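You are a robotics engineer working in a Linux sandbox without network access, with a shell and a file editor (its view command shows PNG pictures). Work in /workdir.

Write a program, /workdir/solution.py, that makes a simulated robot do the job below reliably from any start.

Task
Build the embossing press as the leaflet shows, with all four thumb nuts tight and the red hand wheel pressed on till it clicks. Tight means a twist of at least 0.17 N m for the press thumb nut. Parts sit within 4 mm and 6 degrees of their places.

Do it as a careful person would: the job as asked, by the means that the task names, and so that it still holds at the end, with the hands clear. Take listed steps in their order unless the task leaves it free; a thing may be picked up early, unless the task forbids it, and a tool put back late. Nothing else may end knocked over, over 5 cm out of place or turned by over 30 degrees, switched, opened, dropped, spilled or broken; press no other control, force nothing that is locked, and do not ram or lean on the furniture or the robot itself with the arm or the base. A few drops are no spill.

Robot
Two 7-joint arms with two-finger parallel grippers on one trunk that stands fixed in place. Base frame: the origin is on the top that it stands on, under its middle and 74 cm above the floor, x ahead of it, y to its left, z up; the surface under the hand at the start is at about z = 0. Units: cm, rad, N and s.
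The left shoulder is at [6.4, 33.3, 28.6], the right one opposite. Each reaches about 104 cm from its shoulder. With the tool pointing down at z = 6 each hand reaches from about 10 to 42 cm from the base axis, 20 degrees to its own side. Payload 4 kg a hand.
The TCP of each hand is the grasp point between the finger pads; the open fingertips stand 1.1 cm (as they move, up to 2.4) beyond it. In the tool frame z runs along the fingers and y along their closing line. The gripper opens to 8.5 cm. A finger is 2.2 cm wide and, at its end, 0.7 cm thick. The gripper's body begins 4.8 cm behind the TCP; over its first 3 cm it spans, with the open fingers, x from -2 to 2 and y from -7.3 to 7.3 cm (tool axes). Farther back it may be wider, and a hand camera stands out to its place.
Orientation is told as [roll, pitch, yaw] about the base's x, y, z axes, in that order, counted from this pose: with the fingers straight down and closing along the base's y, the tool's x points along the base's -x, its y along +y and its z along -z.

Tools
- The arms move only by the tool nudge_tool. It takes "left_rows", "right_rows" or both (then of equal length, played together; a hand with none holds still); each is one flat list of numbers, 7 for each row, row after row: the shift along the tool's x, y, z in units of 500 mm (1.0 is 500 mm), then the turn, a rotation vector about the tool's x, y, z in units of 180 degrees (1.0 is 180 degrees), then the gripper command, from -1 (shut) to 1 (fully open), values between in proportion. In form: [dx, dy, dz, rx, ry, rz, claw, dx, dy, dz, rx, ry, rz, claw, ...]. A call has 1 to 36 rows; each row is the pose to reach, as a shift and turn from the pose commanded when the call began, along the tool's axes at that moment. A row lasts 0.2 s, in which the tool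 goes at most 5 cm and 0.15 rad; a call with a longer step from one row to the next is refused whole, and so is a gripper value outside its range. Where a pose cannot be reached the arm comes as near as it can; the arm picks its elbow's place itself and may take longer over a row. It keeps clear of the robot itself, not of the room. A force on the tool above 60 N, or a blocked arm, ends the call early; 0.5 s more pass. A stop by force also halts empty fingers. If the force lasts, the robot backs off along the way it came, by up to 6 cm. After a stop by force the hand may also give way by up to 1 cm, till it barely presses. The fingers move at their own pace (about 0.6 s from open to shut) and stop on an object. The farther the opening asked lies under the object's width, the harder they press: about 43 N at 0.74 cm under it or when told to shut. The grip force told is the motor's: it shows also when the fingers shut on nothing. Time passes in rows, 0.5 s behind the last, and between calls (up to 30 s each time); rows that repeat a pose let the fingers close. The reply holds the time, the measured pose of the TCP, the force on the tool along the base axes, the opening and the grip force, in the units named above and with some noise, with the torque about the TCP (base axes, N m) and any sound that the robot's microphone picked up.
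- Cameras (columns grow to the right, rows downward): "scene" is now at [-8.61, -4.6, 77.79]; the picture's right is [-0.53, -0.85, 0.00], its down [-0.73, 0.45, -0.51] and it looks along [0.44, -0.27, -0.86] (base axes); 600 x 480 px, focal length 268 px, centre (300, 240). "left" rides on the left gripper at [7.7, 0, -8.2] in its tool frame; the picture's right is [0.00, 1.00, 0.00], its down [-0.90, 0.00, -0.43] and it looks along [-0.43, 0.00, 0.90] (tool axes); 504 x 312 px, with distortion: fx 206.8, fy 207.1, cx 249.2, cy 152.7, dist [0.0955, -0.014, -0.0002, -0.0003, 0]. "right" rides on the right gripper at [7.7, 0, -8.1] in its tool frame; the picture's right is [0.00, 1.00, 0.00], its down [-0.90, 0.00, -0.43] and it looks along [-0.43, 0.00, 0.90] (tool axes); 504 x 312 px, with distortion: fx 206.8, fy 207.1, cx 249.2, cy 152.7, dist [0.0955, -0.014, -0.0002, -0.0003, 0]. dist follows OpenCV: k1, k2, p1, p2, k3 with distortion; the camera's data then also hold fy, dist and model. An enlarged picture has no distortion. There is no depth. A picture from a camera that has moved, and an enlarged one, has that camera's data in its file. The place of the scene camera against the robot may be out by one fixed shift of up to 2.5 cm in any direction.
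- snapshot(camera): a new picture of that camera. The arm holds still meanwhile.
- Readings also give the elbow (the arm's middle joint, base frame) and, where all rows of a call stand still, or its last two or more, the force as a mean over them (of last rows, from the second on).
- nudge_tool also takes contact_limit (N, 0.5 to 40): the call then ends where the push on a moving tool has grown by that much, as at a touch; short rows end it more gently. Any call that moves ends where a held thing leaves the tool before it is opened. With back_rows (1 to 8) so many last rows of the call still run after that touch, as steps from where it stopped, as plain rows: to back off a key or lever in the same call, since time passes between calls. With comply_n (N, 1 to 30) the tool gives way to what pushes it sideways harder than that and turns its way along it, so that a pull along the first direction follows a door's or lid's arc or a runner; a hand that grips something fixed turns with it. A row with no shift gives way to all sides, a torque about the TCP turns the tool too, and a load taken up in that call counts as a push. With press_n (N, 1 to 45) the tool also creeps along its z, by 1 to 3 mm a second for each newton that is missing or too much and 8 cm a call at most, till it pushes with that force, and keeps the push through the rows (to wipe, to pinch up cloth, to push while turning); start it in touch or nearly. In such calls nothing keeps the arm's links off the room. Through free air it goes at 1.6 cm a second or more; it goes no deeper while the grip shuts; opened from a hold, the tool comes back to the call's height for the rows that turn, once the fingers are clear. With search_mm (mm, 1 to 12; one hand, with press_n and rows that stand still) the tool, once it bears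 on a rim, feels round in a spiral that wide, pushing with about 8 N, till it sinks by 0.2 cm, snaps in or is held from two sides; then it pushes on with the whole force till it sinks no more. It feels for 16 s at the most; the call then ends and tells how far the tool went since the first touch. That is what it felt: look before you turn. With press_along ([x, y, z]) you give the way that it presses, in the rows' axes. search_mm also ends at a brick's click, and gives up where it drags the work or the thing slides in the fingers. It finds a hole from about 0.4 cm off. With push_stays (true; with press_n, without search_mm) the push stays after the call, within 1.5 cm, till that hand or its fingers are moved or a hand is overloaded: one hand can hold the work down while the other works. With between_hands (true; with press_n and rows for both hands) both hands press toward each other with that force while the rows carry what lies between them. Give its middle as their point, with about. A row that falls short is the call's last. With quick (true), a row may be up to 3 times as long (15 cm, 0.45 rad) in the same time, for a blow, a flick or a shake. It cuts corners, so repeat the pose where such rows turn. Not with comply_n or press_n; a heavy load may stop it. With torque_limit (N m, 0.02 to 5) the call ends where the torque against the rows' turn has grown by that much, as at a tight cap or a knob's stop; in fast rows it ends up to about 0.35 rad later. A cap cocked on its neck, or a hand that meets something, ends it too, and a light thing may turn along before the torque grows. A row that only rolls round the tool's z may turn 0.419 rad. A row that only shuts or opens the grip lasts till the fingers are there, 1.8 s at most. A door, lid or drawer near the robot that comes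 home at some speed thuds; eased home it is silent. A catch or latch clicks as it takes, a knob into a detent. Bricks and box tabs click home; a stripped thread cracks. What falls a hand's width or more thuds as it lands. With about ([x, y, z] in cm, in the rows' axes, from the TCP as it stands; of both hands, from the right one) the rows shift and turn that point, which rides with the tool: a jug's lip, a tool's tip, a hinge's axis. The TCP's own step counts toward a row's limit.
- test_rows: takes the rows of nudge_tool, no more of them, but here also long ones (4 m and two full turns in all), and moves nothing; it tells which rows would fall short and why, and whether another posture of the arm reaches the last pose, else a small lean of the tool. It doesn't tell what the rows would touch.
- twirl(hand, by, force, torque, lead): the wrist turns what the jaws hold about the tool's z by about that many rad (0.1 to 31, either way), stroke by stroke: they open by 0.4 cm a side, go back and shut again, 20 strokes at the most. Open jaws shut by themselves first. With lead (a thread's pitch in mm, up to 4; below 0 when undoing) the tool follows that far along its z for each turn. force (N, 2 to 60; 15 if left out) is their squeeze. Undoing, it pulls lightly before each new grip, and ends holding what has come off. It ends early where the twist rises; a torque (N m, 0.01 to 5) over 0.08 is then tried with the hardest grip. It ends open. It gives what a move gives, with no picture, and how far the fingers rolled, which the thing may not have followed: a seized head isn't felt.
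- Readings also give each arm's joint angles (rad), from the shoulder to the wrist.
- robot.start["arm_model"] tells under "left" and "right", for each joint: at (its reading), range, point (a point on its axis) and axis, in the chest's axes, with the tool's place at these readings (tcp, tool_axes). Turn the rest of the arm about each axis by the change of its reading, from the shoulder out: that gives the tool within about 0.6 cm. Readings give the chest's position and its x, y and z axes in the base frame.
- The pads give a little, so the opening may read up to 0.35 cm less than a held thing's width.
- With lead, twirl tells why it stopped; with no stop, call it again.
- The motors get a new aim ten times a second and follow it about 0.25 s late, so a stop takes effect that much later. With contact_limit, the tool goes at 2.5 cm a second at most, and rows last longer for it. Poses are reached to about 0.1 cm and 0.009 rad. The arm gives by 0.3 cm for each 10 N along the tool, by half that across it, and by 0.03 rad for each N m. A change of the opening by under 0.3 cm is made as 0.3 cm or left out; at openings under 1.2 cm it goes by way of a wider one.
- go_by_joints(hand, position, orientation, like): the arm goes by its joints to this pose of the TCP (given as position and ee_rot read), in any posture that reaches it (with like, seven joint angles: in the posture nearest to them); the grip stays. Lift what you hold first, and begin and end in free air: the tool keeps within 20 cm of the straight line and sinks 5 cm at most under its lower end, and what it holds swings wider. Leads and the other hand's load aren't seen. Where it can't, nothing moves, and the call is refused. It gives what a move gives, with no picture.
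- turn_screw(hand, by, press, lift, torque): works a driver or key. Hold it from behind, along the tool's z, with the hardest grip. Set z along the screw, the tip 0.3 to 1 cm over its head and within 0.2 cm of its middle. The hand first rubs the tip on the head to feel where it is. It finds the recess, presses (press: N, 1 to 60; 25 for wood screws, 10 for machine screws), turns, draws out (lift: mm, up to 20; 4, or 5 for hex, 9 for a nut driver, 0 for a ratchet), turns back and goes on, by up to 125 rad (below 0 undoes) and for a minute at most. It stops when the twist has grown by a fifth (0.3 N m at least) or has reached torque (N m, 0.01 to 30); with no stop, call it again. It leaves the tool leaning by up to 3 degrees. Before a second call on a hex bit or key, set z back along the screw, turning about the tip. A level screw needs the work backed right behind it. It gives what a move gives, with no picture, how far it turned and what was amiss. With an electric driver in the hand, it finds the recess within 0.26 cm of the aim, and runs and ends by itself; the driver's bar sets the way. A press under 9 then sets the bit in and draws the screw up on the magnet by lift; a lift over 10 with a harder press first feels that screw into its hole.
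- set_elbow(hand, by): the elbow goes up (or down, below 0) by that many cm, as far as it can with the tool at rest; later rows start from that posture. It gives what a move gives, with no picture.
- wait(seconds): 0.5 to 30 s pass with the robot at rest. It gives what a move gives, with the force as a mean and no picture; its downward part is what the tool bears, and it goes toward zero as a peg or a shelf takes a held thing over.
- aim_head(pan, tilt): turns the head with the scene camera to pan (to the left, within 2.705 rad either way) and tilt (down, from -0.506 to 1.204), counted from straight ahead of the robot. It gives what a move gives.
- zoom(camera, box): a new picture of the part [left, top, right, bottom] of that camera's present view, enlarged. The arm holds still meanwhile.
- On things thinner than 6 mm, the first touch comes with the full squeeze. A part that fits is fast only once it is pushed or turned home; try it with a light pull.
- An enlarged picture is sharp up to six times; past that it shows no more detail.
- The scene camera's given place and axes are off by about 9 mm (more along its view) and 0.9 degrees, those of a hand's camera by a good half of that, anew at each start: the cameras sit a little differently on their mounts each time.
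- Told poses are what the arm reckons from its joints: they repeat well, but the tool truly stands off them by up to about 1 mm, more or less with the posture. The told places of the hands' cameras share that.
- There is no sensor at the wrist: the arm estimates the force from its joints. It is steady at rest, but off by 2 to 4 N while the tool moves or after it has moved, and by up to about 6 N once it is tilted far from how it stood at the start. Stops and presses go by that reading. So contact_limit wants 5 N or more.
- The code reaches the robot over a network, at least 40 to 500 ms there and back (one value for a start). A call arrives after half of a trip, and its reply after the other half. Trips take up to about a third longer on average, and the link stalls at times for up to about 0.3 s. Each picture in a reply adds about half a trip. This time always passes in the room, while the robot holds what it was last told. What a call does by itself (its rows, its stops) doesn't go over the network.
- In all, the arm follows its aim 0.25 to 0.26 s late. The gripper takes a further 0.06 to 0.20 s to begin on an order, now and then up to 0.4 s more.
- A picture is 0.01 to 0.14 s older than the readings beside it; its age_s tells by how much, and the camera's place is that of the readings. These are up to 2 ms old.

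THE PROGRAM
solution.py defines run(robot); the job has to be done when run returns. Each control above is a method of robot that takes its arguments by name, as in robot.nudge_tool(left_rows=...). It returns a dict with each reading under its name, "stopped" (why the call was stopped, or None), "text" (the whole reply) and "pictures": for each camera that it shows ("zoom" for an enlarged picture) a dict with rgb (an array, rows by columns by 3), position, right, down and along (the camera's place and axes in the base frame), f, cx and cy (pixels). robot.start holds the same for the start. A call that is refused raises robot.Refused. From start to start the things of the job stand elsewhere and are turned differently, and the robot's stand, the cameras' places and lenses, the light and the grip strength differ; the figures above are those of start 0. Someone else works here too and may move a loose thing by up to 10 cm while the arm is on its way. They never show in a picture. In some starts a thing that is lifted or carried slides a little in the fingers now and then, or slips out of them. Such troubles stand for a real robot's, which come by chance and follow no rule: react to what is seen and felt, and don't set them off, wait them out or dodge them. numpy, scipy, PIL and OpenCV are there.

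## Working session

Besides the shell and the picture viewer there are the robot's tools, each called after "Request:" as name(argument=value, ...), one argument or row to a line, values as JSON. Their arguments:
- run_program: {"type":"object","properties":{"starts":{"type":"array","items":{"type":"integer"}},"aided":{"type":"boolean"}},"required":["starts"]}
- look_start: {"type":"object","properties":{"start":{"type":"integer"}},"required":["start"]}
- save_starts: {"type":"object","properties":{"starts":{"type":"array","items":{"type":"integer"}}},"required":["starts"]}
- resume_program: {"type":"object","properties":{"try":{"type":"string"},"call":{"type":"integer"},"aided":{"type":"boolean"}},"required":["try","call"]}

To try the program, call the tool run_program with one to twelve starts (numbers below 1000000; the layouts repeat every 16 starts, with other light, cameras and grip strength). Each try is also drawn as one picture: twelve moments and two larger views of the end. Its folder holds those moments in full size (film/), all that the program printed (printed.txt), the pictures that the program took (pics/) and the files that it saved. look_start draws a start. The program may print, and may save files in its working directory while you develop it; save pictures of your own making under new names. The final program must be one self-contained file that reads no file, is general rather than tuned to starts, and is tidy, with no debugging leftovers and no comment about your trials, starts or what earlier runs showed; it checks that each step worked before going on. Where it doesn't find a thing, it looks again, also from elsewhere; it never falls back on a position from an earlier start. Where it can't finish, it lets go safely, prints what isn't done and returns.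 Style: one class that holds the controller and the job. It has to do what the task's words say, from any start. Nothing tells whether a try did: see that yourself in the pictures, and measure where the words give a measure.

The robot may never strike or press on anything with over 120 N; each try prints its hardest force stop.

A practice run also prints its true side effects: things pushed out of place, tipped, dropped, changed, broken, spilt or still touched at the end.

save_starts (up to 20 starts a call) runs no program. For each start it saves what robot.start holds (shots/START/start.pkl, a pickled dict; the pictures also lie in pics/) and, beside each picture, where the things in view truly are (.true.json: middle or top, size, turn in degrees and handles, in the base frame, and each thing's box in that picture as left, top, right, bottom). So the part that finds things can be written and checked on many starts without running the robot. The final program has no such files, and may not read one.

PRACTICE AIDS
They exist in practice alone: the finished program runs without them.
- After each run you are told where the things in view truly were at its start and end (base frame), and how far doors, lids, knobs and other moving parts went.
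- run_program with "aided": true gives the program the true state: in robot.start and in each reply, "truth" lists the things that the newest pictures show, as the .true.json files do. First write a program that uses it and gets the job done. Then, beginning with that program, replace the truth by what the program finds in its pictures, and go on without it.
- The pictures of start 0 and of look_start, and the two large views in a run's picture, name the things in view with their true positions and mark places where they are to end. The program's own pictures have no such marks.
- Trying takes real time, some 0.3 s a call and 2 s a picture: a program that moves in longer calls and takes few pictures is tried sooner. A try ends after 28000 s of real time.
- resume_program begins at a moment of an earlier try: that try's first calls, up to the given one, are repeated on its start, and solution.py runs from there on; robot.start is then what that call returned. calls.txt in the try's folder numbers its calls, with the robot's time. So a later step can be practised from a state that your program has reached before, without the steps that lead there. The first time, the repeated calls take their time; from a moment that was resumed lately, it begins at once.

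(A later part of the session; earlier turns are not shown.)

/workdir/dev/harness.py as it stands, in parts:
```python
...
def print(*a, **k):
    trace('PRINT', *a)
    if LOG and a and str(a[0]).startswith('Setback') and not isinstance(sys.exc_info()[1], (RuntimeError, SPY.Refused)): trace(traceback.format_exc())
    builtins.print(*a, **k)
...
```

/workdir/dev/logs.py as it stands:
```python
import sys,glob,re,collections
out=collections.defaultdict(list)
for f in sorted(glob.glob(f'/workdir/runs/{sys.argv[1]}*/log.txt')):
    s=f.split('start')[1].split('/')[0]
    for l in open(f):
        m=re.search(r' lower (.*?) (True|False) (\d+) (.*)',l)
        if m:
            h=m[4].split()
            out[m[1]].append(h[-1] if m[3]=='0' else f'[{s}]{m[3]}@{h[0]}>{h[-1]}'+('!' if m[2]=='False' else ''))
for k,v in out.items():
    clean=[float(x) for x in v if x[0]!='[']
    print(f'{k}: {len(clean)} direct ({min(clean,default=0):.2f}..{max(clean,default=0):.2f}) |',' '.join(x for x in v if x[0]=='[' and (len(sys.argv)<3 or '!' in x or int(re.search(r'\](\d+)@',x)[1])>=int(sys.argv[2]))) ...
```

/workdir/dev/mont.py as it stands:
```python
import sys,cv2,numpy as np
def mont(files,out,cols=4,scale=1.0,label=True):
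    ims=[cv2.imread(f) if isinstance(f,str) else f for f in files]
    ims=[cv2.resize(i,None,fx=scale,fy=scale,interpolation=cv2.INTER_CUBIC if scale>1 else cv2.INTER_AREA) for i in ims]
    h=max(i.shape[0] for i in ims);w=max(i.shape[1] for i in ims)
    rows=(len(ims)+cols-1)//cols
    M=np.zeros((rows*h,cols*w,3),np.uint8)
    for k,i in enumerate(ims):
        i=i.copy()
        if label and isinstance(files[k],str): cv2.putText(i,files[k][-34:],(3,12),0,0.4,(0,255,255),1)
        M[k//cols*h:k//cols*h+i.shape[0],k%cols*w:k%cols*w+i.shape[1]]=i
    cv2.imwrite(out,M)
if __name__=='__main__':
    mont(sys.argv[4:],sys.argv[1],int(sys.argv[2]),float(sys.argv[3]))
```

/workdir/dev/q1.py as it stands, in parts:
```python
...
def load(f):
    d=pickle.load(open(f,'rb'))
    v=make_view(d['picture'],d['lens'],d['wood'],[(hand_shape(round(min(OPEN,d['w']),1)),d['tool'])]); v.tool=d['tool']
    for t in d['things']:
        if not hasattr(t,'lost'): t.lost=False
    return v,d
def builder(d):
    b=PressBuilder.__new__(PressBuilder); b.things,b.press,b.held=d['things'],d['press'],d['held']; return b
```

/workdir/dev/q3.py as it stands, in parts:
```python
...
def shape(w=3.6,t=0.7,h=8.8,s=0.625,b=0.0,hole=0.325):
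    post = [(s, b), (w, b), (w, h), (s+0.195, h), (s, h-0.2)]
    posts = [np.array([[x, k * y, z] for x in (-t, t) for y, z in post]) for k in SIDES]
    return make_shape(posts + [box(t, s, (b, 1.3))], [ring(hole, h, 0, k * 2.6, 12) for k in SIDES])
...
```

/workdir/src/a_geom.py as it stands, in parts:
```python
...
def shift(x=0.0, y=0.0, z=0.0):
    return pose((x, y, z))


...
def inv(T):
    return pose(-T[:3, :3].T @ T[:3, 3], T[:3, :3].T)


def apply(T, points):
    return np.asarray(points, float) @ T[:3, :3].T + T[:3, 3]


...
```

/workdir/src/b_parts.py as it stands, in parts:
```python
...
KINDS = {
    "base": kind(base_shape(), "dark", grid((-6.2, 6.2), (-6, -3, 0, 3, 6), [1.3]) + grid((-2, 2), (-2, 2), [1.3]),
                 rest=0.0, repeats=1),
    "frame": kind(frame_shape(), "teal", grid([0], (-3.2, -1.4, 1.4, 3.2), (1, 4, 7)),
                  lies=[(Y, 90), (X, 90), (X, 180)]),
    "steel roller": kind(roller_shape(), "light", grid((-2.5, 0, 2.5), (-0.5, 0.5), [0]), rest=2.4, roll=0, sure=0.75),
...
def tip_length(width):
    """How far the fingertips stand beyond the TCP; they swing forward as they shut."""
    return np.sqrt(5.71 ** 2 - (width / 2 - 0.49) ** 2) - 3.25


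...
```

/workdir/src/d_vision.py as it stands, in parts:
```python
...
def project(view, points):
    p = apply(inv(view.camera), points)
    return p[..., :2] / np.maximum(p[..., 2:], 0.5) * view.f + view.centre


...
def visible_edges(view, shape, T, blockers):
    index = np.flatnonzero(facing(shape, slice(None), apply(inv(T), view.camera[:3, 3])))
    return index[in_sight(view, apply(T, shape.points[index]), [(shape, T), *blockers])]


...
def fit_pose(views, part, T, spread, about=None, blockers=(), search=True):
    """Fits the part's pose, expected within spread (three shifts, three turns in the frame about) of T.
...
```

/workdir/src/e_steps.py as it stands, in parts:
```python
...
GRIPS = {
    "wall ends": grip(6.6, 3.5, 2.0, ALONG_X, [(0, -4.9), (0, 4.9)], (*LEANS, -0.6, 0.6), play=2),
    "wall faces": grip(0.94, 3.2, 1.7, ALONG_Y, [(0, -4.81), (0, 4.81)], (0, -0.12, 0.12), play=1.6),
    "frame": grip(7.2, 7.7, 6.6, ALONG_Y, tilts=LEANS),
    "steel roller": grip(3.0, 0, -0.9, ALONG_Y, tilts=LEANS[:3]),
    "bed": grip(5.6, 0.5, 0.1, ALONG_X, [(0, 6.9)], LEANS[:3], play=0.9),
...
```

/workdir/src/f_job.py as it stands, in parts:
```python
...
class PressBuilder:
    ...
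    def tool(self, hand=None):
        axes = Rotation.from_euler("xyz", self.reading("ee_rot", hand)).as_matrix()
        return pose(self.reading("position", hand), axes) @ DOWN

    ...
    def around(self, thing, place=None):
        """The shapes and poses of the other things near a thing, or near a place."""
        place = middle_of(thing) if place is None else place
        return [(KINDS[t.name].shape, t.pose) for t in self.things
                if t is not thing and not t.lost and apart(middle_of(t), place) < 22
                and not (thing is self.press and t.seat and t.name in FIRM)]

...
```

```bash
cd /workdir && python3 dev/logs.py 020; awk '/=== 12 /,0' runs/020_start57/log.txt | cut -c1-190 | head -150
```

```text
frame: 11 direct (-0.06..0.03) | [56]5@11.13>-0.02 [57]3@9.17>0.01 [57]2@9.15>0.04 [58]5@11.12>0.01 [59]1@9.17>-0.04 [59]4@11.14>-0.02 [60]1@9.13>-0.02 [62]1@9.12>0.00 [63]3@11.10>-0.01 [65]5@9.15>-0.02 [66]3@6.14>0.03 [67]5@9.17>0.04
steel roller: 12 direct (0.03..0.15) | 
bed: 12 direct (0.02..0.19) | 
die: 12 direct (-0.09..0.10) | 
drive roller: 11 direct (-0.07..0.03) | [61]4@3.13>0.03
block: 10 direct (-0.11..0.03) | [56]5@1.82>-0.23 [57]6@1.88>1.93! [57]19@1.80>-0.25 [58]5@1.92>-0.07 [59]3@1.75>-0.22 [59]5@1.88>-0.14 [61]6@1.89>2.04! [61]10@1.92>-0.25 [61]6@1.98>1.99! [61]16@1.96>2.07! [61]8@1.86>-0.21 [62]4@1.85>-0.21 [62]4@1.93>-0.06 [63]2@0.71>-0.11 [65]5@1.92>-0.22 [65]3@2.02>-0.03 [66]6@0.82>0.78! [66]5@0.73>-0.08 [66]3@1.85>-0.19
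top plate: 0 direct (0.00..0.00) | [56]4@0.39>-0.03 [57]6@0.36>0.37! [57]16@0.37>0.37! [57]2@0.46>-0.03 [58]8@2.41>0.36! [58]4@0.43>-0.05 [59]10@2.32>0.31! [59]4@0.39>-0.08 [60]6@0.40>0.37! [60]16@0.41>0.35! [60]28@0.40>0.35! [60]1@0.38>-0.04 [61]7@2.38>0.39! [61]5@0.41>-0.00 [62]3@0.30>-0.05 [63]4@0.32>-0.07 [64]10@2.32>0.30! [64]5@0.37>-0.05 [65]1@0.39>0.03 [66]6@0.41>0.01 [67]8@2.31>0.30! [67]4@0.48>-0.06
nut: 28 direct (0.38..0.62) | [57]6@1.55>1.52! [57]16@1.45>1.45! [57]28@1.38>1.39! [57]6@1.34>1.32! [57]15@1.32>0.53 [57]6@1.47>0.44 [57]6@1.36>1.33! [57]6@1.35>0.33 [58]2@1.32>0.33 [59]1@1.41>0.91 [59]1@1.33>0.34 [60]6@1.26>1.26! [60]11@1.28>0.27 [61]6@1.27>1.28! [61]9@1.27>0.31 [61]6@1.34>1.34! [61]10@1.33>0.34 [61]6@1.32>1.31! [61]10@1.28>0.28 [64]2@1.59>0.57 [64]6@1.26>1.25! [64]7@1.25>0.23 [65]6@1.25>1.26! [65]16@1.26>1.26! [65]24@1.30>0.29 [65]4@1.29>0.31 [66]1@1.37>0.34 [66]1@1.34>0.33 [66]1@1.47>0.48 [67]6@1.17>1.19! [67]16@1.14>1.12! [67]28@1.11>1.09! [67]6@1.19>1.18! [67]7@1.13>0.13 [67]6@1.22>1.21! [67]7@1.19>0.17 [67]6@1.16>1.13! [67]8@1.15>0.14
wheel: 9 direct (-0.12..0.22) | [56]2@1.77>0.22 [57]6@1.80>1.83! [57]1@1.73>0.22 [58]1@1.43>-0.08
 465  987.5 === 12 fit the top plate cpu 86
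 469  995.4   recheck top plate trust [1.08 0.4 ] score 1.08 [ 0.1 -0.07 -0. ]
 474 1005.5 PRINT Setback: the fingers met something on the way to the top plate.
 475 1007.6 === 12 fit the top plate cpu 87
 475 1007.6 find top plate [ 19.54 -17.66  0.6  97.53  0. ]
 481 1028.1   examine top plate [ 19.54 -17.66  0.6  97.53  0. ] -> [ 22.42 -18.48  0.61 97.64  0. ] trust 1.03
 481 1028.1 found top plate [ 22.42 -18.48  0.6  97.64  0. ]
 485 1044.8   recheck top plate trust [1.1 0.42] score 1.10 [ 0.01 0.02 -0. ]
 493 1058.8 take top plate 1.00 lean 22.92 radial 22.53
 496 1067.0   track top plate trust 0.96 sup [0.82 0.82 0.82] [-0.04 0.03 0.01 -0.  -0.  0. ]
 496 1067.0   track press trust 0.76 sup [0.81 0.8 0.81] [-0.01 0.07 -0.01 -0.  -0.  -0. ]
 519 1105.0 lower top plate False 6 0.36 0.37
 520 1105.0   track top plate trust 0.91 sup [0.78 0.78 0.78] [ 0.02 0.01 -0.  -0.  -0.  -0. ]
 520 1105.0   track press trust 0.76 sup [0.81 0.81 0.86] [ 0.03 -0.1 -0.03 -0.  -0.  0. ]
 573 1183.2 lower top plate False 16 0.37 0.37
 574 1183.2   track top plate trust 0.91 sup [0.77 0.77 0.77] [ 0.  -0.01 -0.  0.  -0.  -0. ]
 574 1183.2   track press trust 0.74 sup [0.79 0.79 0.84] [-0.01 -0.04 -0.03 -0.  0.  0. ]
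 584 1199.5 lower top plate True 2 0.46 -0.03
 587 1202.4   track top plate trust 0.95 sup [0.81 0.81 0.81] [ 0.09 0.06 -0.04 -0.  0.  0. ]
 587 1202.4 === 13 fit the nut cpu 102
 591 1211.2   recheck nut trust [0.95] score 0.95 [-0.01 0.05 -0. ]
 599 1224.5 take nut 2.20 lean 0.11 radial 35.54
 602 1232.5   track nut trust 1.02 sup [0.79 0.79 0.85] [-0.12 0.  0.07 0.  0.01 0. ]
 602 1232.5   track press trust 0.74 sup [0.74 0.74 0.79] [-0.1  0.09 0.  0.  -0.  -0. ]
 625 1267.5 lower nut False 6 1.55 1.52
 626 1267.5   track nut trust 1.08 sup [0.84 0.84 0.87] [-0.08 0.01 0.08 0.  0.01 -0. ]
 626 1267.5   track press trust 0.77 sup [0.74 0.74 0.8 ] [ 0. 0. 0. 0. -0. -0.]
 679 1344.4 lower nut False 16 1.45 1.45
 680 1344.4   track nut trust 1.10 sup [0.86 0.86 0.88] [-0.04 0.01 0.06 0.  0.01 -0. ]
 680 1344.4   track press trust 0.77 sup [0.74 0.74 0.8 ] [ 0.02 -0.01 0.01 0.  -0.  0. ]
 769 1475.0 lower nut False 28 1.38 1.39
 770 1476.6 PRINT Setback: the nut did not go in.
 770 1476.6 put down [28.02 -5.13 0.6 -0.  0. ]
 777 1493.7 === 13 fit the nut cpu 107
 777 1493.7 find nut [28.01 -5.14 0.49 -0.01 0.42]
 783 1503.2   examine nut [28.01 -5.14 0.49 -0.01 0.42] -> [27.92 -5.  0.61 -0.32 0. ] trust 1.01
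 783 1503.2 found nut [27.92 -5.  0.6 -0.32 0. ]
 787 1519.0   recheck nut trust [0.99] score 0.99 [-0.02 0.03 -0. ]
 795 1532.2 take nut 2.35 lean 0.53 radial 35.64
 798 1540.3   track nut trust 1.20 sup [0.69 0.69 0.9 ] [-0.3  0.09 0.28 0.  0.04 0. ]
 798 1540.3   track press trust 0.82 sup [0.79 0.79 0.79] [-0.  0.06 0.01 0.  0.  0. ]
 821 1576.0 lower nut False 6 1.34 1.32
 822 1576.0   track nut trust 1.14 sup [0.91] [-0.01 0.  0.02 0.  -0.  -0. ]
 822 1576.0   track press trust 0.77 sup [0.76 0.77 0.8 ] [ 0.01 -0.01 0.01 0.  -0.  -0. ]
 871 1647.2 lower nut True 15 1.32 0.53
 874 1649.9   track nut trust 1.00 sup [0.35 0.63 0.75] [ 0.12 -0.26 0.15 0.04 0.07 -0. ]
 878 1655.2   track press trust 0.78 sup [0.77 0.77 0.77] [-0.01 -0.01 0.  0.  0.  -0. ]
 884 1727.4 # twirl | fingers rolled: 17.977 / strokes: 6
 886 1788.7 # twirl | fingers rolled: 13.439 / strokes: 5
 888 1837.7 # twirl | fingers rolled: 6.51 / strokes: 5 / stopped: the twist at the wrist rose to the torque asked for
 890 1839.2   track nut trust 0.91 sup [0.68 0.72 0.74] [-0.  -0.05 -0.11 -0.  0.  0. ]
 890 1839.2 === 14 fit the nut cpu 125
 894 1853.5   recheck nut trust [0.99] score 0.97 [-0.11 0.04 0. ]
 902 1866.9 take nut 2.40 lean 0.29 radial 39.91
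 905 1874.9   track nut trust 1.02 sup [0.78 0.79 0.86] [-0.03 0.01 0.  0.  -0.  0. ]
 905 1874.9   track press trust 0.78 sup [0.81 0.81 0.83] [ 0.06 -0.03 -0.01 0.  -0.  0. ]
 909 1883.2 lower nut True 0 0.62
 912 1886.1   track nut trust 0.94 sup [0.38 0.71 0.76] [ 0.02 -0.07 0.5 -0.01 -0.  -0. ]
 916 1891.8   track press trust 0.73 sup [0.77 0.77 0.84] [-0.01 -0.  -0.01 0.  -0.  -0. ]
 922 1964.4 # twirl | fingers rolled: 17.977 / strokes: 6
 924 2036.8 # twirl | fingers rolled: 16.057 / strokes: 6
 926 2073.1 # twirl | fingers rolled: 3.368 / strokes: 4 / stopped: the twist at the wrist rose to the torque asked for
 928 2074.6   track nut trust 0.94 sup [0.7 0.7 0.73] [ 0.01 -0.07 -0.05 0.01 -0.  -0. ]
 928 2074.6 === 15 fit the nut cpu 129
 932 2089.0   recheck nut trust [0.99] score 0.99 [-0.02 0.07 -0. ]
 940 2103.1 take nut 2.35 lean 0.41 radial 31.73
 942 2107.5 carry by joints
 945 2113.5   track nut trust 1.06 sup [0.66 0.66 0.81] [-0.09 0.11 0.14 0.  -0.03 -0. ]
 945 2113.5   track press trust 0.80 sup [0.82 0.82 0.84] [ 0.02 -0.01 -0.02 0.  -0.  -0. ]
 967 2149.1 lower nut True 6 1.47 0.44
 970 2152.0   track nut trust 0.90 sup [0.35 0.68 0.74] [ 0.01 -0.07 0.48 -0.01 0.  -0. ]
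 974 2157.2   track press trust 0.71 sup [0.8 0.8 0.84] [-0.  -0.01 -0.02 0.  -0.  -0. ]
 980 2230.7 # twirl | fingers rolled: 17.977 / strokes: 6
 982 2303.8 # twirl | fingers rolled: 16.406 / strokes: 6
 984 2339.8 # twirl | fingers rolled: 3.368 / strokes: 4 / stopped: the twist at the wrist rose to the torque asked for
 986 2341.4   track nut trust 0.98 sup [0.73 0.76 0.74] [-0.02 -0.08 -0.01 0.  -0.  -0. ]
 986 2341.4 === 16 fit the nut cpu 135
 990 2354.2   recheck nut trust [1.] score 1.00 [-0.07 0.01 0. ]
 998 2367.9 take nut 2.35 lean 0.29 radial 28.49
1001 2375.9   track nut trust 1.09 sup [0.61 0.62 0.83] [-0.21 0.12 0.23 0.  0.05 -0. ]
1001 2375.9   track press trust 0.75 sup [0.75 0.75 0.83] [-0.04 0.03 -0.01 0.  -0.  -0.01]
1024 2410.9 lower nut False 6 1.36 1.33
1025 2410.9   track nut trust 1.09 sup [0.82 0.82 0.85] [-0.  -0.  0.01 0.  -0.01 -0. ]
1025 2410.9   track press trust 0.86 sup [0.73 0.73 0.83] [ 0.07 -0.03 -0.03 0.  -0.01 0. ]
1047 2445.4 lower nut True 6 1.35 0.33
1050 2448.6   track nut trust 0.84 sup [0.35 0.69 0.73] [ 0.03 -0.07 0.41 -0.  0.  -0. ]
1054 2453.3   track press trust 0.73 sup [0.74 0.74 0.78] [-0.04 0.03 -0.  0.  -0.  -0. ]
1060 2526.0 # twirl | fingers rolled: 17.977 / strokes: 6
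1062 2597.9 # twirl | fingers rolled: 15.882 / strokes: 6
1064 2636.2 # twirl | fingers rolled: 4.067 / strokes: 4 / stopped: the twist at the wrist rose to the torque asked for
1066 2637.7   track nut trust 0.96 sup [0.72 0.72 0.75] [-0.03 -0.02 -0.07 0.01 0.  0. ]
1066 2637.7 === 17 fit the wheel cpu 139
1070 2652.6   recheck wheel trust [1.04] score 1.04 [-0.11 0.03 0. ]
1077 2665.2 take wheel 5.15 lean 44.98 radial 31.78
1079 2669.5 carry by joints
1080 2669.5 REFUSED go_by_joints it found no way there; nothing moved
1084 2683.5   track wheel trust 1.25 sup [0.69 0.69 0.68] [ 0.03 -0.01 -0.19 -0.  0.01 -0. ]
1084 2683.5   track press trust 0.81 sup [0.88 0.88 0.87] [-0.03 0.02 -0.03 -0.  0.  0.01]
1107 2718.9 lower wheel False 6 1.80 1.85 1.83
1108 2718.9   track wheel trust 1.25 sup [0.69 0.68 0.68] [ 0.05 -0.  -0.06 -0.  0.  -0. ]
1108 2718.9   track press trust 0.77 sup [0.85 0.85 0.85] [ 0.04 -0.  -0.02 -0.  0.  -0. ]
1115 2732.7 lower wheel True 1 1.73 0.22
1118 2735.8   track wheel trust 1.02 sup [0.56 0.56 0.56] [-0.  -0.05 0.01 -0.  0.  -0. ]
1126 2759.3 # nudge_tool | heard: snap
1126 2759.3   pushed 26 [26.01 -5.13 5.1 ]
1130 2767.9 PRINT The press is built.
1130 2767.9 end cpu 143 [ 35.69 -38.95  0.  -102.41  0. ]
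```

```bash
cd /workdir && python3 dev/mont.py /tmp/m1.jpg 2 1.0 runs/020_start57/fit_0602.jpg runs/020_start57/fit_0626.jpg runs/020_start57/fit_0680.jpg runs/020_start57/fit_0822.jpg && for s in 58 59 63 65 62; do echo "--- $s"; grep -B7 -A6 "Setback" runs/020_start$s/log.txt | cut -c1-170; done
```

```text
--- 58
   5    7.4 survey base=1.04
  23   45.8   calibration 6 [-0.04 -0.1  0.04 0.39 0.1  0.86] 0.0005
  23   45.8 === 1 find the parts cpu 7
  35   77.3 survey base=1.04 wheel=1.76 top p=1.10 steel=1.07 block=1.04 block=1.03 frame=1.01 frame=0.99 bed=0.98 nut=1.24 drive=0.82 nut=0.94 nut=0.93 nut=0.93 die=0.79
  35   77.3 find drive roller [ 0.53  1.93  2.4 -87.93  0. ]
  36   77.3 REFUSED go_by_joints it found no way there; nothing moved
  38   88.9 # nudge_tool | right hand out of reach, approached as far as the arm can: row 11 (row 11: the arm would meet the robot's body; short by 1.1 cm and 0.052 rad)
  38   88.9 PRINT Setback: the arm did not arrive.
  39   89.9 === 1 find the parts cpu 20
  48  111.6 survey base=1.04 wheel=1.76 top p=1.10 steel=1.07 block=1.05 block=1.04 frame=1.04 frame=1.02 die=1.01 bed=0.99 nut=1.22 drive=0.86 nut=1.08 nut=1.07 nut=0.99
  48  111.6 station [ 34.67 -42.38  0.  -108.11  0. ] 30.16 from [ 19.67 -40.38  0.   0.04  0. ]
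  48  111.6 === 2 set up the base cpu 33
  51  124.8   recheck base trust [0.92] score 0.86 [-0.  0.05 0. ]
  59  139.2 take base 6.60 lean 34.44 radial 18.60
--
 523 1264.2   track press trust 0.77 sup [0.82 0.82 0.84] [-0.02 0.02 -0.02 -0.  0.  -0. ]
 529 1334.9 # twirl | fingers rolled: 16.057 / strokes: 6
 531 1406.2 # twirl | fingers rolled: 15.708 / strokes: 6
 533 1454.0 # twirl | fingers rolled: 5.847 / strokes: 5 / stopped: the twist at the wrist rose to the torque asked for
 535 1455.2   track nut trust 0.78 sup [0.65 0.62 0.71] [-0.07 0.05 -0.05 -0.  -0.  0. ]
 535 1455.2 === 16 fit the nut cpu 84
 539 1466.6   recheck nut trust [0.98] score 0.98 [-0.07 0.07 0. ]
 549 1481.7 PRINT Setback: the jaws missed the nut.
 550 1483.8 === 16 fit the nut cpu 85
 550 1483.8 find nut [17.35 -4.61 0.6  0.  0. ]
 556 1495.5   examine nut [17.35 -4.61 0.6  0.  0. ] -> [15.79 -4.46 1.14 0.  0.78] trust 0.03
 568 1520.2   examine nut [ 19.03 -11.74  0.4  0.   0. ] -> [ 19.06 -11.83  0.64  0.34  0. ] trust 0.90
 568 1520.2 found nut [ 19.06 -11.83  0.6  0.34  0. ]
 572 1539.2   recheck nut trust [0.99] score 0.99 [ 0.  0.03 -0. ]
--- 59
 433  821.6   track press trust 0.81 sup [0.82 0.82 0.81] [-0.02 0.05 0.  -0.  -0.  0. ]
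 439  895.8 # twirl | fingers rolled: 17.802 / strokes: 6
 441  967.7 # twirl | fingers rolled: 15.708 / strokes: 6
 443 1006.2 # twirl | fingers rolled: 4.957 / strokes: 4 / stopped: the twist at the wrist rose to the torque asked for
 445 1007.6   track nut trust 0.92 sup [0.69 0.7 0.68] [-0.09 -0.02 -0.03 0.01 -0.  -0. ]
 445 1007.6 === 14 fit the nut cpu 62
 449 1020.7   recheck nut trust [0.94] score 0.88 [-0.06 0.03 -0. ]
 459 1036.7 PRINT Setback: the jaws missed the nut.
 460 1038.8 === 14 fit the nut cpu 62
 460 1038.8 find nut [26.94 -3.49 0.6 -0.  0. ]
 466 1047.1   examine nut [26.94 -3.49 0.6 -0.  0. ] -> [26.94 -3.49 0.6 -0.  0. ] trust 0.00
 476 1067.4   examine nut [ 33.68 -5.56  1.55 -90.42 90. ] -> [32.75 -5.5  0.52 -0.29 0. ] trust 0.93
 476 1067.4 found nut [32.75 -5.5  0.6 -0.29 0. ]
 480 1085.2   recheck nut trust [0.95] score 0.87 [0.06 0.02 0. ]
--- 63
 265  565.1   track press trust 0.92 sup [0.86 0.86 0.87] [-0.02 -0.02 -0.02 -0.  -0.  -0. ]
 269  570.3   track block trust 0.97 sup [0.82 0.82 0.84] [-0.03 -0.  0.04 0.  -0.  -0. ]
 269  570.3   track press trust 0.94 sup [0.85 0.84 0.85] [ 0.01 -0.04 -0.03 -0.  -0.  0. ]
 273  580.2 lower block True 0 -0.09
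 276  583.0   track block trust 0.97 sup [0.83 0.83 0.85] [ 0.03 -0.02 0.01 0.01 0.02 -0. ]
 276  583.0 === 11 fit the block cpu 50
 280  590.3   recheck block trust [1.  0.34] score 1.00 [ 0.07 -0.  0. ]
 290  606.9 PRINT Setback: the jaws missed the block.
 291  608.9 === 11 fit the block cpu 51
 291  608.9 find block [ 21.98 -53.92  0.6  90.8  0. ]
 297  623.6   examine block [ 21.98 -53.92  0.6  90.8  0. ] -> [ 19.65 -53.85  0.94 90.58  8.34] trust 0.07
 306  643.8   examine block [ 26.92 -52.12  0.4  90.73  0. ] -> [ 26.89 -52.18  0.63 92.52  0. ] trust 1.04
 306  643.8 found block [ 26.89 -52.18  0.6  92.52  0. ]
 310  659.2   recheck block trust [1.04 0.36] score 1.04 [0.01 0.01 0. ]
--- 65
 249  618.7 === 6 fit the bed cpu 105
 253  636.1   recheck bed trust [0.9 0.26 0.53 0.25] score 0.90 [ 0.08 0.07 -0.01]
 261  650.5 take bed 5.59 lean 11.17 radial 23.33
 265  664.5   track bed trust 0.86 sup [0.77 0.83 0.82] [ 0.43 0.06 0.2 -0.  -0.03 -0. ]
 265  664.5   track press trust 0.84 sup [0.78 0.78 0.82] [-0.04 -0.04 -0.02 -0.  -0.  0. ]
 269  671.1   track bed trust 0.87 sup [0.76 0.76 0.87] [ 1.01 0.01 0.33 0.  -0.03 0. ]
 269  671.1   track press trust 0.86 sup [0.84 0.66 0.69] [ 0.03 0.02 -0.02 -0.  0.  0. ]
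 272  676.5 PRINT Setback: the arm fell short of a pose.
 272  676.5 put down [ 29.04 -16.55  1.4  89.03  0. ]
 280  701.4 === 6 fit the bed cpu 109
 280  701.4 find bed [ 28.43 -16.54  1.35 89.25  0.31]
 286  717.2   examine bed [ 28.43 -16.54  1.35 89.25  0.31] -> [ 29.91 -16.58  1.46 89.07  0.31] trust 0.94
 286  717.2 found bed [ 29.91 -16.58  1.44 89.07  0.31]
 290  742.7   recheck bed trust [0.87 0.25 0.53 0.25] score 0.87 [ 0.03 -0.09 0.01]
--- 62
  77  178.5 take base 1.00 lean 6.88 radial 26.89
  83  193.2   recheck base trust [0.97] score 0.94 [ 0.06 -0.12 -0. ]
 102  241.4   calibration 6 [-0.13 -0.3 -1.39 0.44 0.89 -0.19] 0.0005
 102  241.4 === 3 fit the frame cpu 39
 105  247.2   recheck frame trust [0.97 0.33] score 0.97 [ 0.01 -0.01 0. ]
 113  260.0 take frame 7.20 lean 0.00 radial 34.13
 115  267.9 # nudge_tool | row 27: the held thing left the tool
 115  267.9 PRINT Setback: the frame slipped out of the fingers.
 116  269.0 === 3 fit the frame cpu 40
 116  269.0 find frame [ 35.1 -24.14 14.21 98.71  0.29]
 122  283.3   examine frame [ 35.1 -24.14 14.21 98.71  0.29] -> [ 36.14 -25.22 22.06 98.8 169.34] trust 0.24
 131  312.4   examine frame [ 34.8 -24.33  0.4  98.69  0. ] -> [ 34.98 -24.2  1.35 98.71  0. ] trust 1.06
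 131  312.4 found frame [ 34.98 -24.2  1.35 98.71  0. ]
 131  312.4 === 4 fit the frame cpu 62
```

View /tmp/m1.jpg

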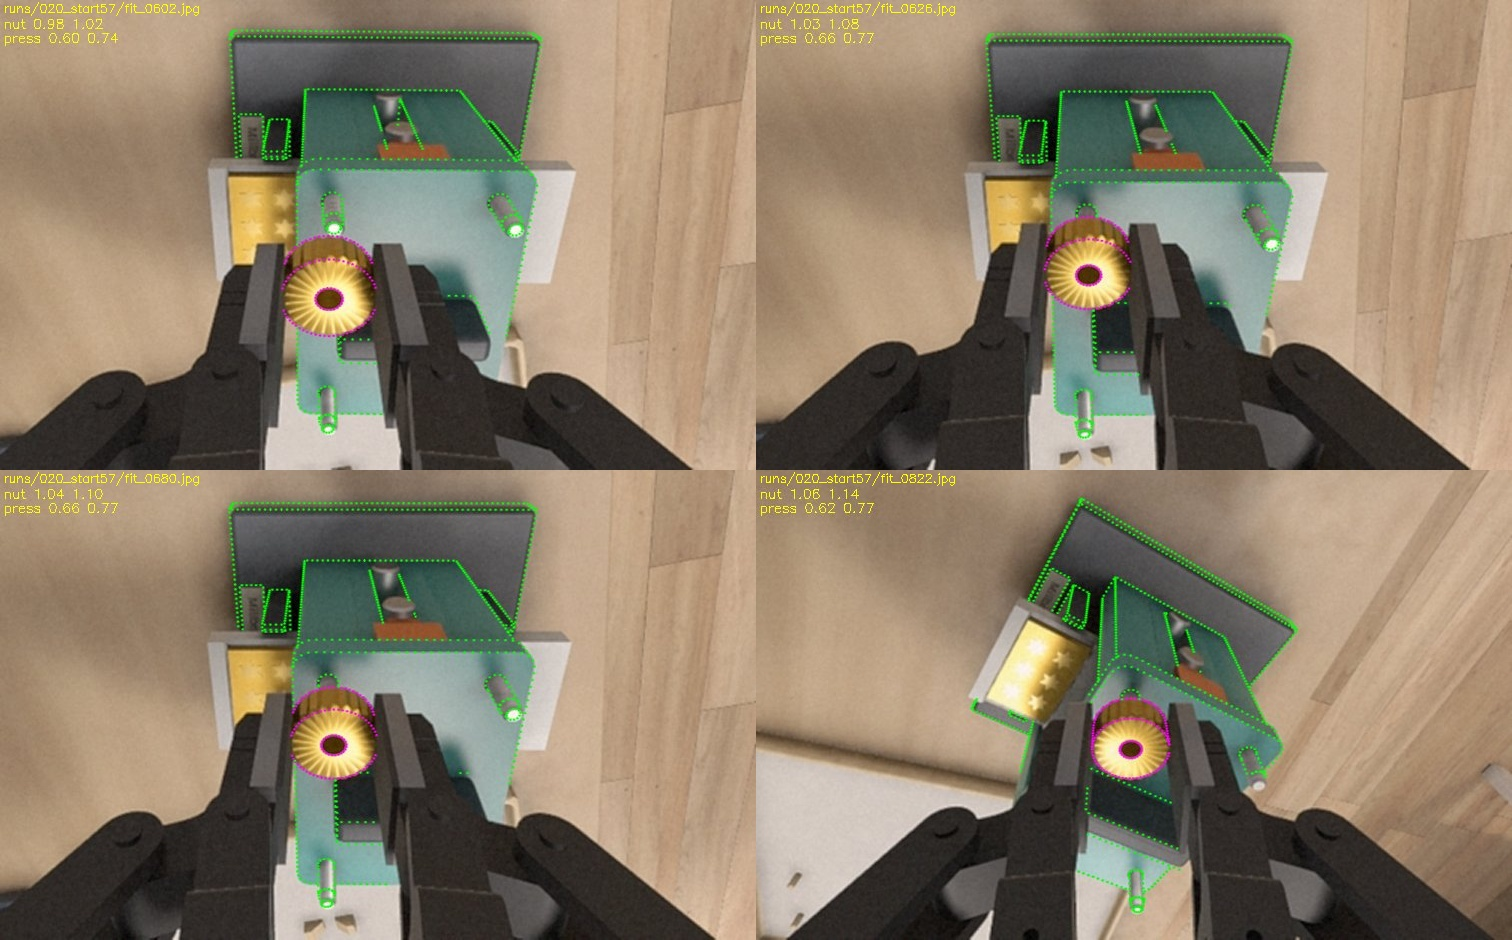

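```bash
cd /workdir && cat dev/q1.py; ls dev; grep -h "calibration" runs/020_*/log.txt | cut -c1-120; ls runs/020_start57 | head -20; ls runs/020_start57/view_* | wc -l; du -sh runs; df -h /workdir | tail -1
```

```text
import sys,glob,pickle,time; sys.path.insert(0,'/workdir'); sys.path.insert(0,'/workdir/dev')
import solution as S; from solution import *
S.fit_pose=S._fit; fit_pose=S._fit; S.track=S._track; track=S._track
def load(f):
    d=pickle.load(open(f,'rb'))
    v=make_view(d['picture'],d['lens'],d['wood'],[(hand_shape(round(min(OPEN,d['w']),1)),d['tool'])]); v.tool=d['tool']
    for t in d['things']:
        if not hasattr(t,'lost'): t.lost=False
    return v,d
def builder(d):
    b=PressBuilder.__new__(PressBuilder); b.things,b.press,b.held=d['things'],d['press'],d['held']; return b
c1.py
close.pkl
ctl0.py
data.py
e1.py
e2.py
e3.py
e4.py
e5.py
ed.py
g1.py
harness.py
k1.py
leaf.png
leaf.py
lib0.py
logs.py
m.png
m1.py
m2.png
m2.py
m3.py
m4.py
mont.py
q1.py
q2.py
q3.py
q4.py
q5.py
q6.py
r1.py
r2.py
refine.py
t1.py
t2.py
t3.py
taps.py
v0.py
v1.py
x1.py
x2.py
  24   51.0   calibration 6 [-0.17 -0.3  0.42 -0.37 -0.13 1. ] 0.0006
  71  151.6   calibration 6 [-0.18 -0.31 0.43 -0.42 -0.11 0.98] 0.0005
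  23   51.6   calibration 6 [-0.36 -0.19 -1.09 -0.19 -0.63 -0.25] 0.0006
 162  417.0   calibration 6 [-0.36 -0.21 -1.05 -0.24 -0.64 -0.2 ] 0.0006
  23   45.8   calibration 6 [-0.04 -0.1  0.04 0.39 0.1  0.86] 0.0005
 101  224.5   calibration 6 [-0.02 -0.13 0.08 0.28 0.02 0.96] 0.0005
  24   55.9   calibration 6 [-0.49 -0.18 0.46 -0.23 0.61 0.76] 0.0004
  72  176.7   calibration 6 [-0.51 -0.2  0.49 -0.3  0.69 0.69] 0.0004
  25   52.2   calibration 6 [-0.28 0.65 0.24 0.15 -0.09 0.15] 0.0006
  73  162.0   calibration 6 [-0.31 0.63 0.25 0.06 -0.  0.05] 0.0005
  24   52.2   calibration 6 [ 0.31 -0.05 -0.44 -0.33 -1.12 0.43] 0.0005
  75  188.0   calibration 6 [ 0.31 -0.07 -0.42 -0.4 -1.15 0.44] 0.0004
  24   50.8   calibration 6 [-0.1 -0.3 -1.41 0.48 0.75 -0.03] 0.0006
 102  241.4   calibration 6 [-0.13 -0.3 -1.39 0.44 0.89 -0.19] 0.0005
  24   54.6   calibration 6 [-0.26 0.34 0.02 -0.27 -0.35 -0.15] 0.0004
  68  164.8   calibration 6 [-0.25 0.33 0.03 -0.29 -0.4 -0.09] 0.0004
  25   51.9   calibration 6 [ 0.47 -0.2  0.16 0.54 0.74 -0.51] 0.0005
  77  174.7   calibration 6 [ 0.51 -0.2  0.16 0.5  0.54 -0.16] 0.0005
  23   53.3   calibration 6 [ 0.37 -0.16 -0.59 0.53 0.21 -0.24] 0.0004
 161  429.0   calibration 6 [ 0.38 -0.19 -0.57 0.42 0.13 -0.11] 0.0005
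  24   50.9   calibration 6 [ 0.28 -1.06 0.32 -0.59 0.82 -0.19] 0.0008
  81  199.3   calibration 6 [ 0.29 -1.05 0.32 -0.6  0.81 -0.16] 0.0006
  23   51.0   calibration 6 [ 0.31 -0.15 -1.1  0.36 0.12 -0.87] 0.0005
  68  170.6   calibration 6 [ 0.29 -0.17 -1.08 0.26 0.17 -0.95] 0.0005
calls.txt
film
film.png
fit_0005.jpg
fit_0008.jpg
fit_0011.jpg
fit_0014.jpg
fit_0017.jpg
fit_0020.jpg
fit_0023.jpg
fit_0026.jpg
fit_0029.jpg
fit_0032.jpg
fit_0035.jpg
fit_0038.jpg
fit_0041.jpg
fit_0044.jpg
fit_0047.jpg
fit_0050.jpg
fit_0053.jpg
117
1.5G	runs
/dev/vda        252G  2.9G   79G   4% /
```

```bash
cd /workdir && python3 - <<'E'
import json,glob
f=sorted(glob.glob('shots/1/pics/*true.json'))
print(f)
d=json.load(open([x for x in f if 'scene' in x][0]))
print(json.dumps(d)[:3500])
E
```

```text
['shots/1/pics/000_left.true.json', 'shots/1/pics/000_right.true.json', 'shots/1/pics/000_scene.true.json']
{"time_s": 0.0, "things": [{"name": "embossing press base", "centre": [24.5, -36.4, 6.3], "size": [14.4, 14.0, 12.6], "yaw": 22.0, "tilt": 0, "foot_top_z": [0.0, 12.6], "box": [241, 207, 305, 274]}, {"name": "teal side frame", "centre": [21.6, -72.8, 5.0], "size": [1.4, 7.2, 8.8], "yaw": 91.0, "tilt": 0, "foot_top_z": [0.6, 9.4]}, {"name": "orange pressure block", "centre": [18.9, -59.8, 1.7], "size": [2.1, 2.2, 2.2], "yaw": 91.0, "tilt": 0, "foot_top_z": [0.6, 2.8], "box": [338, 199, 348, 209]}, {"name": "teal side frame", "centre": [21.5, -67.3, 5.0], "size": [1.4, 7.2, 8.8], "yaw": 91.0, "tilt": 0, "foot_top_z": [0.6, 9.4], "box": [340, 173, 349, 190]}, {"name": "orange pressure block", "centre": [24.4, -59.7, 1.7], "size": [2.1, 2.2, 2.2], "yaw": 91.0, "tilt": 0, "foot_top_z": [0.6, 2.8], "box": [323, 190, 333, 200]}, {"name": "steel roller", "centre": [31.0, -65.1, 2.4], "size":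 [3.0, 3.0, 10.4], "yaw": 107.0, "tilt": 90, "foot_top_z": [0.9, 3.9], "box": [311, 163, 334, 184]}, {"name": "black drive roller", "centre": [38.5, -64.9, 2.4], "size": [3.0, 3.0, 12.6], "yaw": -99.0, "tilt": 90, "foot_top_z": [0.9, 3.9], "box": [291, 151, 318, 174]}, {"name": "white press bed", "centre": [28.9, -16.5, 1.9], "size": [5.6, 15.0, 1.0], "yaw": 89.0, "tilt": 0, "foot_top_z": [1.4, 2.4], "box": [181, 256, 237, 309]}, {"name": "brass star die", "centre": [34.5, -9.3, 1.6], "size": [4.8, 3.2, 0.4], "yaw": 89.0, "tilt": 0, "foot_top_z": [1.4, 1.9], "box": [160, 277, 184, 299]}, {"name": "teal top plate", "centre": [14.9, -13.0, 2.1], "size": [10.4, 7.4, 3.0], "yaw": 89.0, "tilt": 0, "foot_top_z": [0.6, 3.6], "box": [209, 304, 262, 357]}, {"name": "press thumb nut", "centre": [13.6, -1.7, 1.3], "size": [2.4, 2.4, 1.4], "yaw": 89.0, "tilt": 0, "foot_top_z": [0.6, 2.0], "box": [195, 366, 207, 378]}, {"name": "press thumb nut", "centre": [19.4, -1.8, 1.3], "size": [2.4, 2.4, 1.4], "yaw": 89.0, "tilt": 0, "foot_top_z": [0.6, 2.0], "box": [179, 347, 191, 359]}, {"name": "press thumb nut", "centre": [25.2, -1.9, 1.3], "size": [2.4, 2.4, 1.4], "yaw": 89.0, "tilt": 0, "foot_top_z": [0.6, 2.0], "box": [164, 330, 175, 341]}, {"name": "press thumb nut", "centre": [31.0, -1.9, 1.3], "size": [2.4, 2.4, 1.4], "yaw": 89.0, "tilt": 0, "foot_top_z": [0.6, 2.0], "box": [149, 313, 161, 324]}, {"name": "red hand wheel", "centre": [26.0, -8.5, 1.7], "size": [5.2, 5.2, 2.2], "yaw": 89.0, "tilt": 0, "foot_top_z": [0.6, 2.8], "box": [178, 301, 201, 323]}, {"name": "press bed tray", "centre": [24.5, -9.7, 0.8], "size": [24.0, 30.0, 1.6], "yaw": 89.0, "tilt": 0, "foot_top_z": [0.0, 1.6], "box": [120, 246, 277, 400]}]}
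```

```bash
cd /workdir && cat > dev/q7.py <<'E'
from q1 import *
import re
for run in sorted(glob.glob('/workdir/runs/020_*')):
    L=open(run+'/log.txt').read().split('\n')
    print('==',run[-2:], [l for l in L if 'calibration' in l][-1][28:])
    out={}
    for i,l in enumerate(L):
        m=re.search(r' take (nut|block|top plate|frame) ',l)
        if m:
            nxt=next((x for x in L[i+1:i+4] if 'track '+m[1] in x),None)
            if not nxt: continue
            n=int(nxt.split()[0]); v,d=load(f'{run}/view_{n:04d}.pkl'); b=builder(d); t=b.held
            w=GRIPS[t.name].width
            pads=v.tool@shift(z=tip_length(w)-0.6)
            f=fit_pose([v],KINDS[t.name],v.tool@t.in_hand,(0.8,0.2,0.8,0.005,0.04,0.005),pads,b.around(t))
            f=fit_pose([v],KINDS[t.name],f.pose,(0.8,0.2,0.8,0.005,0.04,0.005),pads,b.around(t),search=False)
            c=KINDS[t.name].core.mean(axis=0)
            dd=apply(inv(v.tool)@f.pose,c)-apply(t.in_hand,c)
            out.setdefault(t.name,[]).append(f'{dd[0]:5.2f} {dd[1]:5.2f} {dd[2]:5.2f} ({f.support:.2f})')
    for k,x in out.items(): print(f'  {k:10s}',' | '.join(x))
E
time python3 dev/q7.py
```

```text
== 56 [-0.18 -0.31 0.43 -0.42 -0.11 0.98] 0.0005
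  frame      -0.01 -0.02  0.02 (0.92) |  0.06  0.01  0.01 (0.88)
  block      -0.23  0.08  0.30 (0.90) | -0.11  0.01  0.17 (0.89)
  top plate   0.06  0.01 -0.03 (0.81)
  nut        -0.15  0.11  0.23 (0.80) | -0.07  0.07  0.20 (0.80) | -0.15  0.05  0.23 (0.87) | -0.16  0.00  0.28 (0.86)
== 57 [-0.36 -0.21 -1.05 -0.24 -0.64 -0.2 ] 0.0006
  frame       0.00  0.10  0.02 (0.93) | -0.06  0.00  0.02 (0.91)
  block      -0.25  0.09  0.23 (0.90) | -0.15  0.11  0.07 (0.87)
  top plate  -0.05  0.04  0.01 (0.81)
  nut        -0.33  0.02  0.34 (0.84) | -0.38  0.09  0.38 (0.91) | -0.29  0.04  0.30 (0.84) | -0.24  0.12  0.29 (0.82) | -0.28  0.13  0.32 (0.82)
== 58 [-0.02 -0.13 0.08 0.28 0.02 0.96] 0.0005
  frame       0.05  0.04 -0.01 (0.88) |  0.07  0.05  0.01 (0.87)
  block      -0.18  0.04  0.26 (0.87) | -0.23  0.02  0.28 (0.86)
  top plate   0.04  0.00 -0.03 (0.87)
  nut         0.09  0.05 -0.04 (0.81) | -0.13  0.00 -0.02 (0.83) | -0.21  0.06  0.32 (0.83) | -0.33  0.11  0.35 (0.84)
== 59 [-0.51 -0.2  0.49 -0.3  0.69 0.69] 0.0004
  frame       0.11  0.01  0.01 (0.92) |  0.10  0.01  0.01 (0.91)
  block       0.00  0.14  0.20 (0.88) |  0.12  0.04 -0.01 (0.87)
  top plate   0.13  0.07  0.01 (0.85)
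  nut        -0.22  0.07  0.23 (0.85) | -0.27  0.14  0.26 (0.84) | -0.26  0.08  0.29 (0.85) | -0.29  0.07  0.29 (0.85)
== 60 [-0.31 0.63 0.25 0.06 -0.  0.05] 0.0005
  frame      -0.10 -0.07  0.03 (0.92) | -0.05 -0.06  0.04 (0.87)
  block      -0.39  0.02  0.42 (0.81) | -0.33  0.04  0.35 (0.82)
  top plate   0.05 -0.04 -0.02 (0.86) | -0.02 -0.05  0.01 (0.81)
  nut        -0.37 -0.03  0.40 (0.84) | -0.09 -0.12  0.06 (0.83) | -0.24 -0.06  0.24 (0.78) | -0.32 -0.12  0.37 (0.82)
== 61 [ 0.31 -0.07 -0.42 -0.4 -1.15 0.44] 0.0004
  frame      -0.16 -0.12  0.04 (0.89) | -0.10 -0.05  0.05 (0.89)
  block      -0.33 -0.09  0.58 (0.87) | -0.43 -0.12  0.38 (0.85)
  top plate  -0.04 -0.07 -0.03 (0.88)
  nut        -0.41 -0.09  0.38 (0.88) | -0.38 -0.16  0.29 (0.88) | -0.26 -0.09  0.33 (0.88) | -0.38 -0.10  0.34 (0.85)
== 62 [-0.13 -0.3 -1.39 0.44 0.89 -0.19] 0.0005
  frame      -0.03 -0.02  0.02 (0.90)
  block      -0.26 -0.12  0.31 (0.88) | -0.33  0.03  0.40 (0.86)
  top plate  -0.03  0.04  0.02 (0.90)
  nut        -0.26  0.00  0.31 (0.86) | -0.36  0.03  0.44 (0.88) | -0.26 -0.03  0.33 (0.84) | -0.27 -0.04  0.34 (0.85)
== 63 [-0.25 0.33 0.03 -0.29 -0.4 -0.09] 0.0004
  frame       0.02 -0.04  0.04 (0.92) |  0.02 -0.01  0.05 (0.88)
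  block      -0.18 -0.03  0.34 (0.86) | -0.13 -0.03  0.30 (0.87)
  top plate   0.11 -0.04  0.02 (0.88)
  nut        -0.20 -0.10  0.31 (0.84) | -0.18  0.03  0.29 (0.89) | -0.11  0.02  0.29 (0.83) |  0.00 -0.08  0.17 (0.88)
== 64 [ 0.51 -0.2  0.16 0.5  0.54 -0.16] 0.0005
  frame      -0.02  0.03  0.04 (0.95) |  0.10  0.01  0.06 (0.93)
  block      -0.10 -0.05  0.23 (0.87) | -0.11 -0.06  0.25 (0.88)
  top plate   0.15 -0.02 -0.03 (0.83)
  nut        -0.32  0.03  0.36 (0.84) | -0.34 -0.06  0.31 (0.83) | -0.28  0.01  0.33 (0.84) | -0.42 -0.03  0.44 (0.87)
== 65 [ 0.38 -0.19 -0.57 0.42 0.13 -0.11] 0.0005
  frame       0.01  0.05  0.03 (0.91) |  0.05  0.04  0.03 (0.85)
  block      -0.37  0.16  0.43 (0.82) | -0.27  0.07  0.29 (0.84)
  top plate  -0.00  0.02  0.01 (0.75)
  nut        -0.40  0.10  0.44 (0.82) | -0.10  0.06  0.03 (0.89) | -0.35  0.05  0.38 (0.88) | -0.26  0.11  0.21 (0.84)
== 66 [ 0.29 -1.05 0.32 -0.6  0.81 -0.16] 0.0006
  frame      -0.12 -0.13 -0.01 (0.91) | -0.00 -0.04 -0.01 (0.92)
  block      -0.37 -0.02  0.28 (0.87) | -0.22 -0.11  0.39 (0.85)
  top plate   0.01 -0.13 -0.02 (0.83)
  nut        -0.23 -0.08  0.30 (0.92) | -0.31 -0.08  0.34 (0.84) | -0.24 -0.01  0.25 (0.86) | -0.40  0.02  0.45 (0.86)
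== 67 [ 0.29 -0.17 -1.08 0.26 0.17 -0.95] 0.0005
  frame       0.01 -0.03  0.03 (0.91) |  0.07  0.04  0.02 (0.87)
  block      -0.17  0.04  0.31 (0.88) | -0.24 -0.00  0.34 (0.86)
  top plate   0.13 -0.04 -0.00 (0.81)
  nut        -0.34  0.02  0.36 (0.91) | -0.45  0.03  0.52 (0.84) | -0.43 -0.03  0.51 (0.84) | -0.42 -0.01  0.54 (0.85) | -0.47  0.02  0.56 (0.90)
real	1m12.290s
user	0m50.146s
sys	0m1.246s
```

```bash
cd /workdir && cat > dev/q8.py <<'E'
from q1 import *
import re
def held_views(name, runs='020_*'):
    out=[]
    for run in sorted(glob.glob('/workdir/runs/'+runs)):
        L=open(run+'/log.txt').read().split('\n')
        for i,l in enumerate(L):
            if f' take {name} ' in l:
                nxt=next((x for x in L[i+1:i+5] if 'track '+name in x),None)
                if nxt: out.append(f'{run}/view_{int(nxt.split()[0]):04d}.pkl')
    return out
def crop(v,T,shape,bl,size=500,scale=None,draw=True):
    px=project(v,apply(T,shape.corners)); c=(px.min(0)+px.max(0))/2; r=np.ptp(px,axis=0).max()*0.65; s=size/2/r
    M=np.array([[s,0,size/2-s*c[0]],[0,s,size/2-s*c[1]]])
    im=cv2.warpAffine(v.rgb[...,::-1].copy(),M,(size,size),flags=cv2.INTER_CUBIC)
    if draw:
        i=visible_edges(v,shape,T,bl)
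        for u in project(v,apply(T,shape.points[i]))@M[:,:2].T+M[:,2]: cv2.circle(im,tuple((u*16).round().astype(int)),20,(255,0,255),-1,cv2.LINE_AA,4)
    return im
if __name__=='__main__':
    rows=[]
    for name in ('nut','block'):
        row=[]
        for f in held_views(name)[1::7][:3]:
            v,d=load(f); b=builder(d); t=b.held
            pads=v.tool@shift(z=tip_length(GRIPS[name].width)-0.6)
            g=fit_pose([v],KINDS[name],v.tool@t.in_hand,(0.2,0.1,0.001,0.005,0.04,0.005),pads,b.around(t))
            row.append(crop(v,g.pose,KINDS[name].shape,[])); print(f,g.support,g.step)
        rows.append(np.hstack(row))
    cv2.imwrite('/tmp/m1.jpg',np.vstack(rows))
E
python3 dev/q8.py
```

```text
/workdir/runs/020_start56/view_0396.pkl 0.7377558982316748 [ 9.43544442e-02  5.39640175e-02  5.30902281e-06 -8.29824189e-05
  2.22373230e-03 -4.20292727e-06]
/workdir/runs/020_start57/view_1001.pkl 0.7278740342520977 [-2.70905243e-02  1.09825411e-01  2.31342295e-06  2.67869159e-05
  7.34063442e-03 -2.20357682e-05]
/workdir/runs/020_start59/view_0534.pkl 0.7956772122150217 [3.75559983e-02 6.72721612e-02 2.06871973e-06 1.20820870e-04
 2.86829995e-03 4.53002825e-06]
/workdir/runs/020_start56/view_0298.pkl 0.881336609888973 [ 4.25830744e-02  6.72827977e-03  2.48544984e-06  2.99518799e-04
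 -8.39182348e-05 -2.00826569e-04]
/workdir/runs/020_start60/view_0247.pkl 0.7694164297098689 [-7.71818327e-02  2.98396906e-02  9.51022647e-08 -8.19140318e-05
  9.81646011e-03  3.17587652e-04]
/workdir/runs/020_start63/view_0321.pkl 0.8304243824360145 [ 9.88709511e-02 -3.98254270e-02  4.12014959e-06 -1.45269827e-05
  2.23349639e-03  7.41366386e-05]
```

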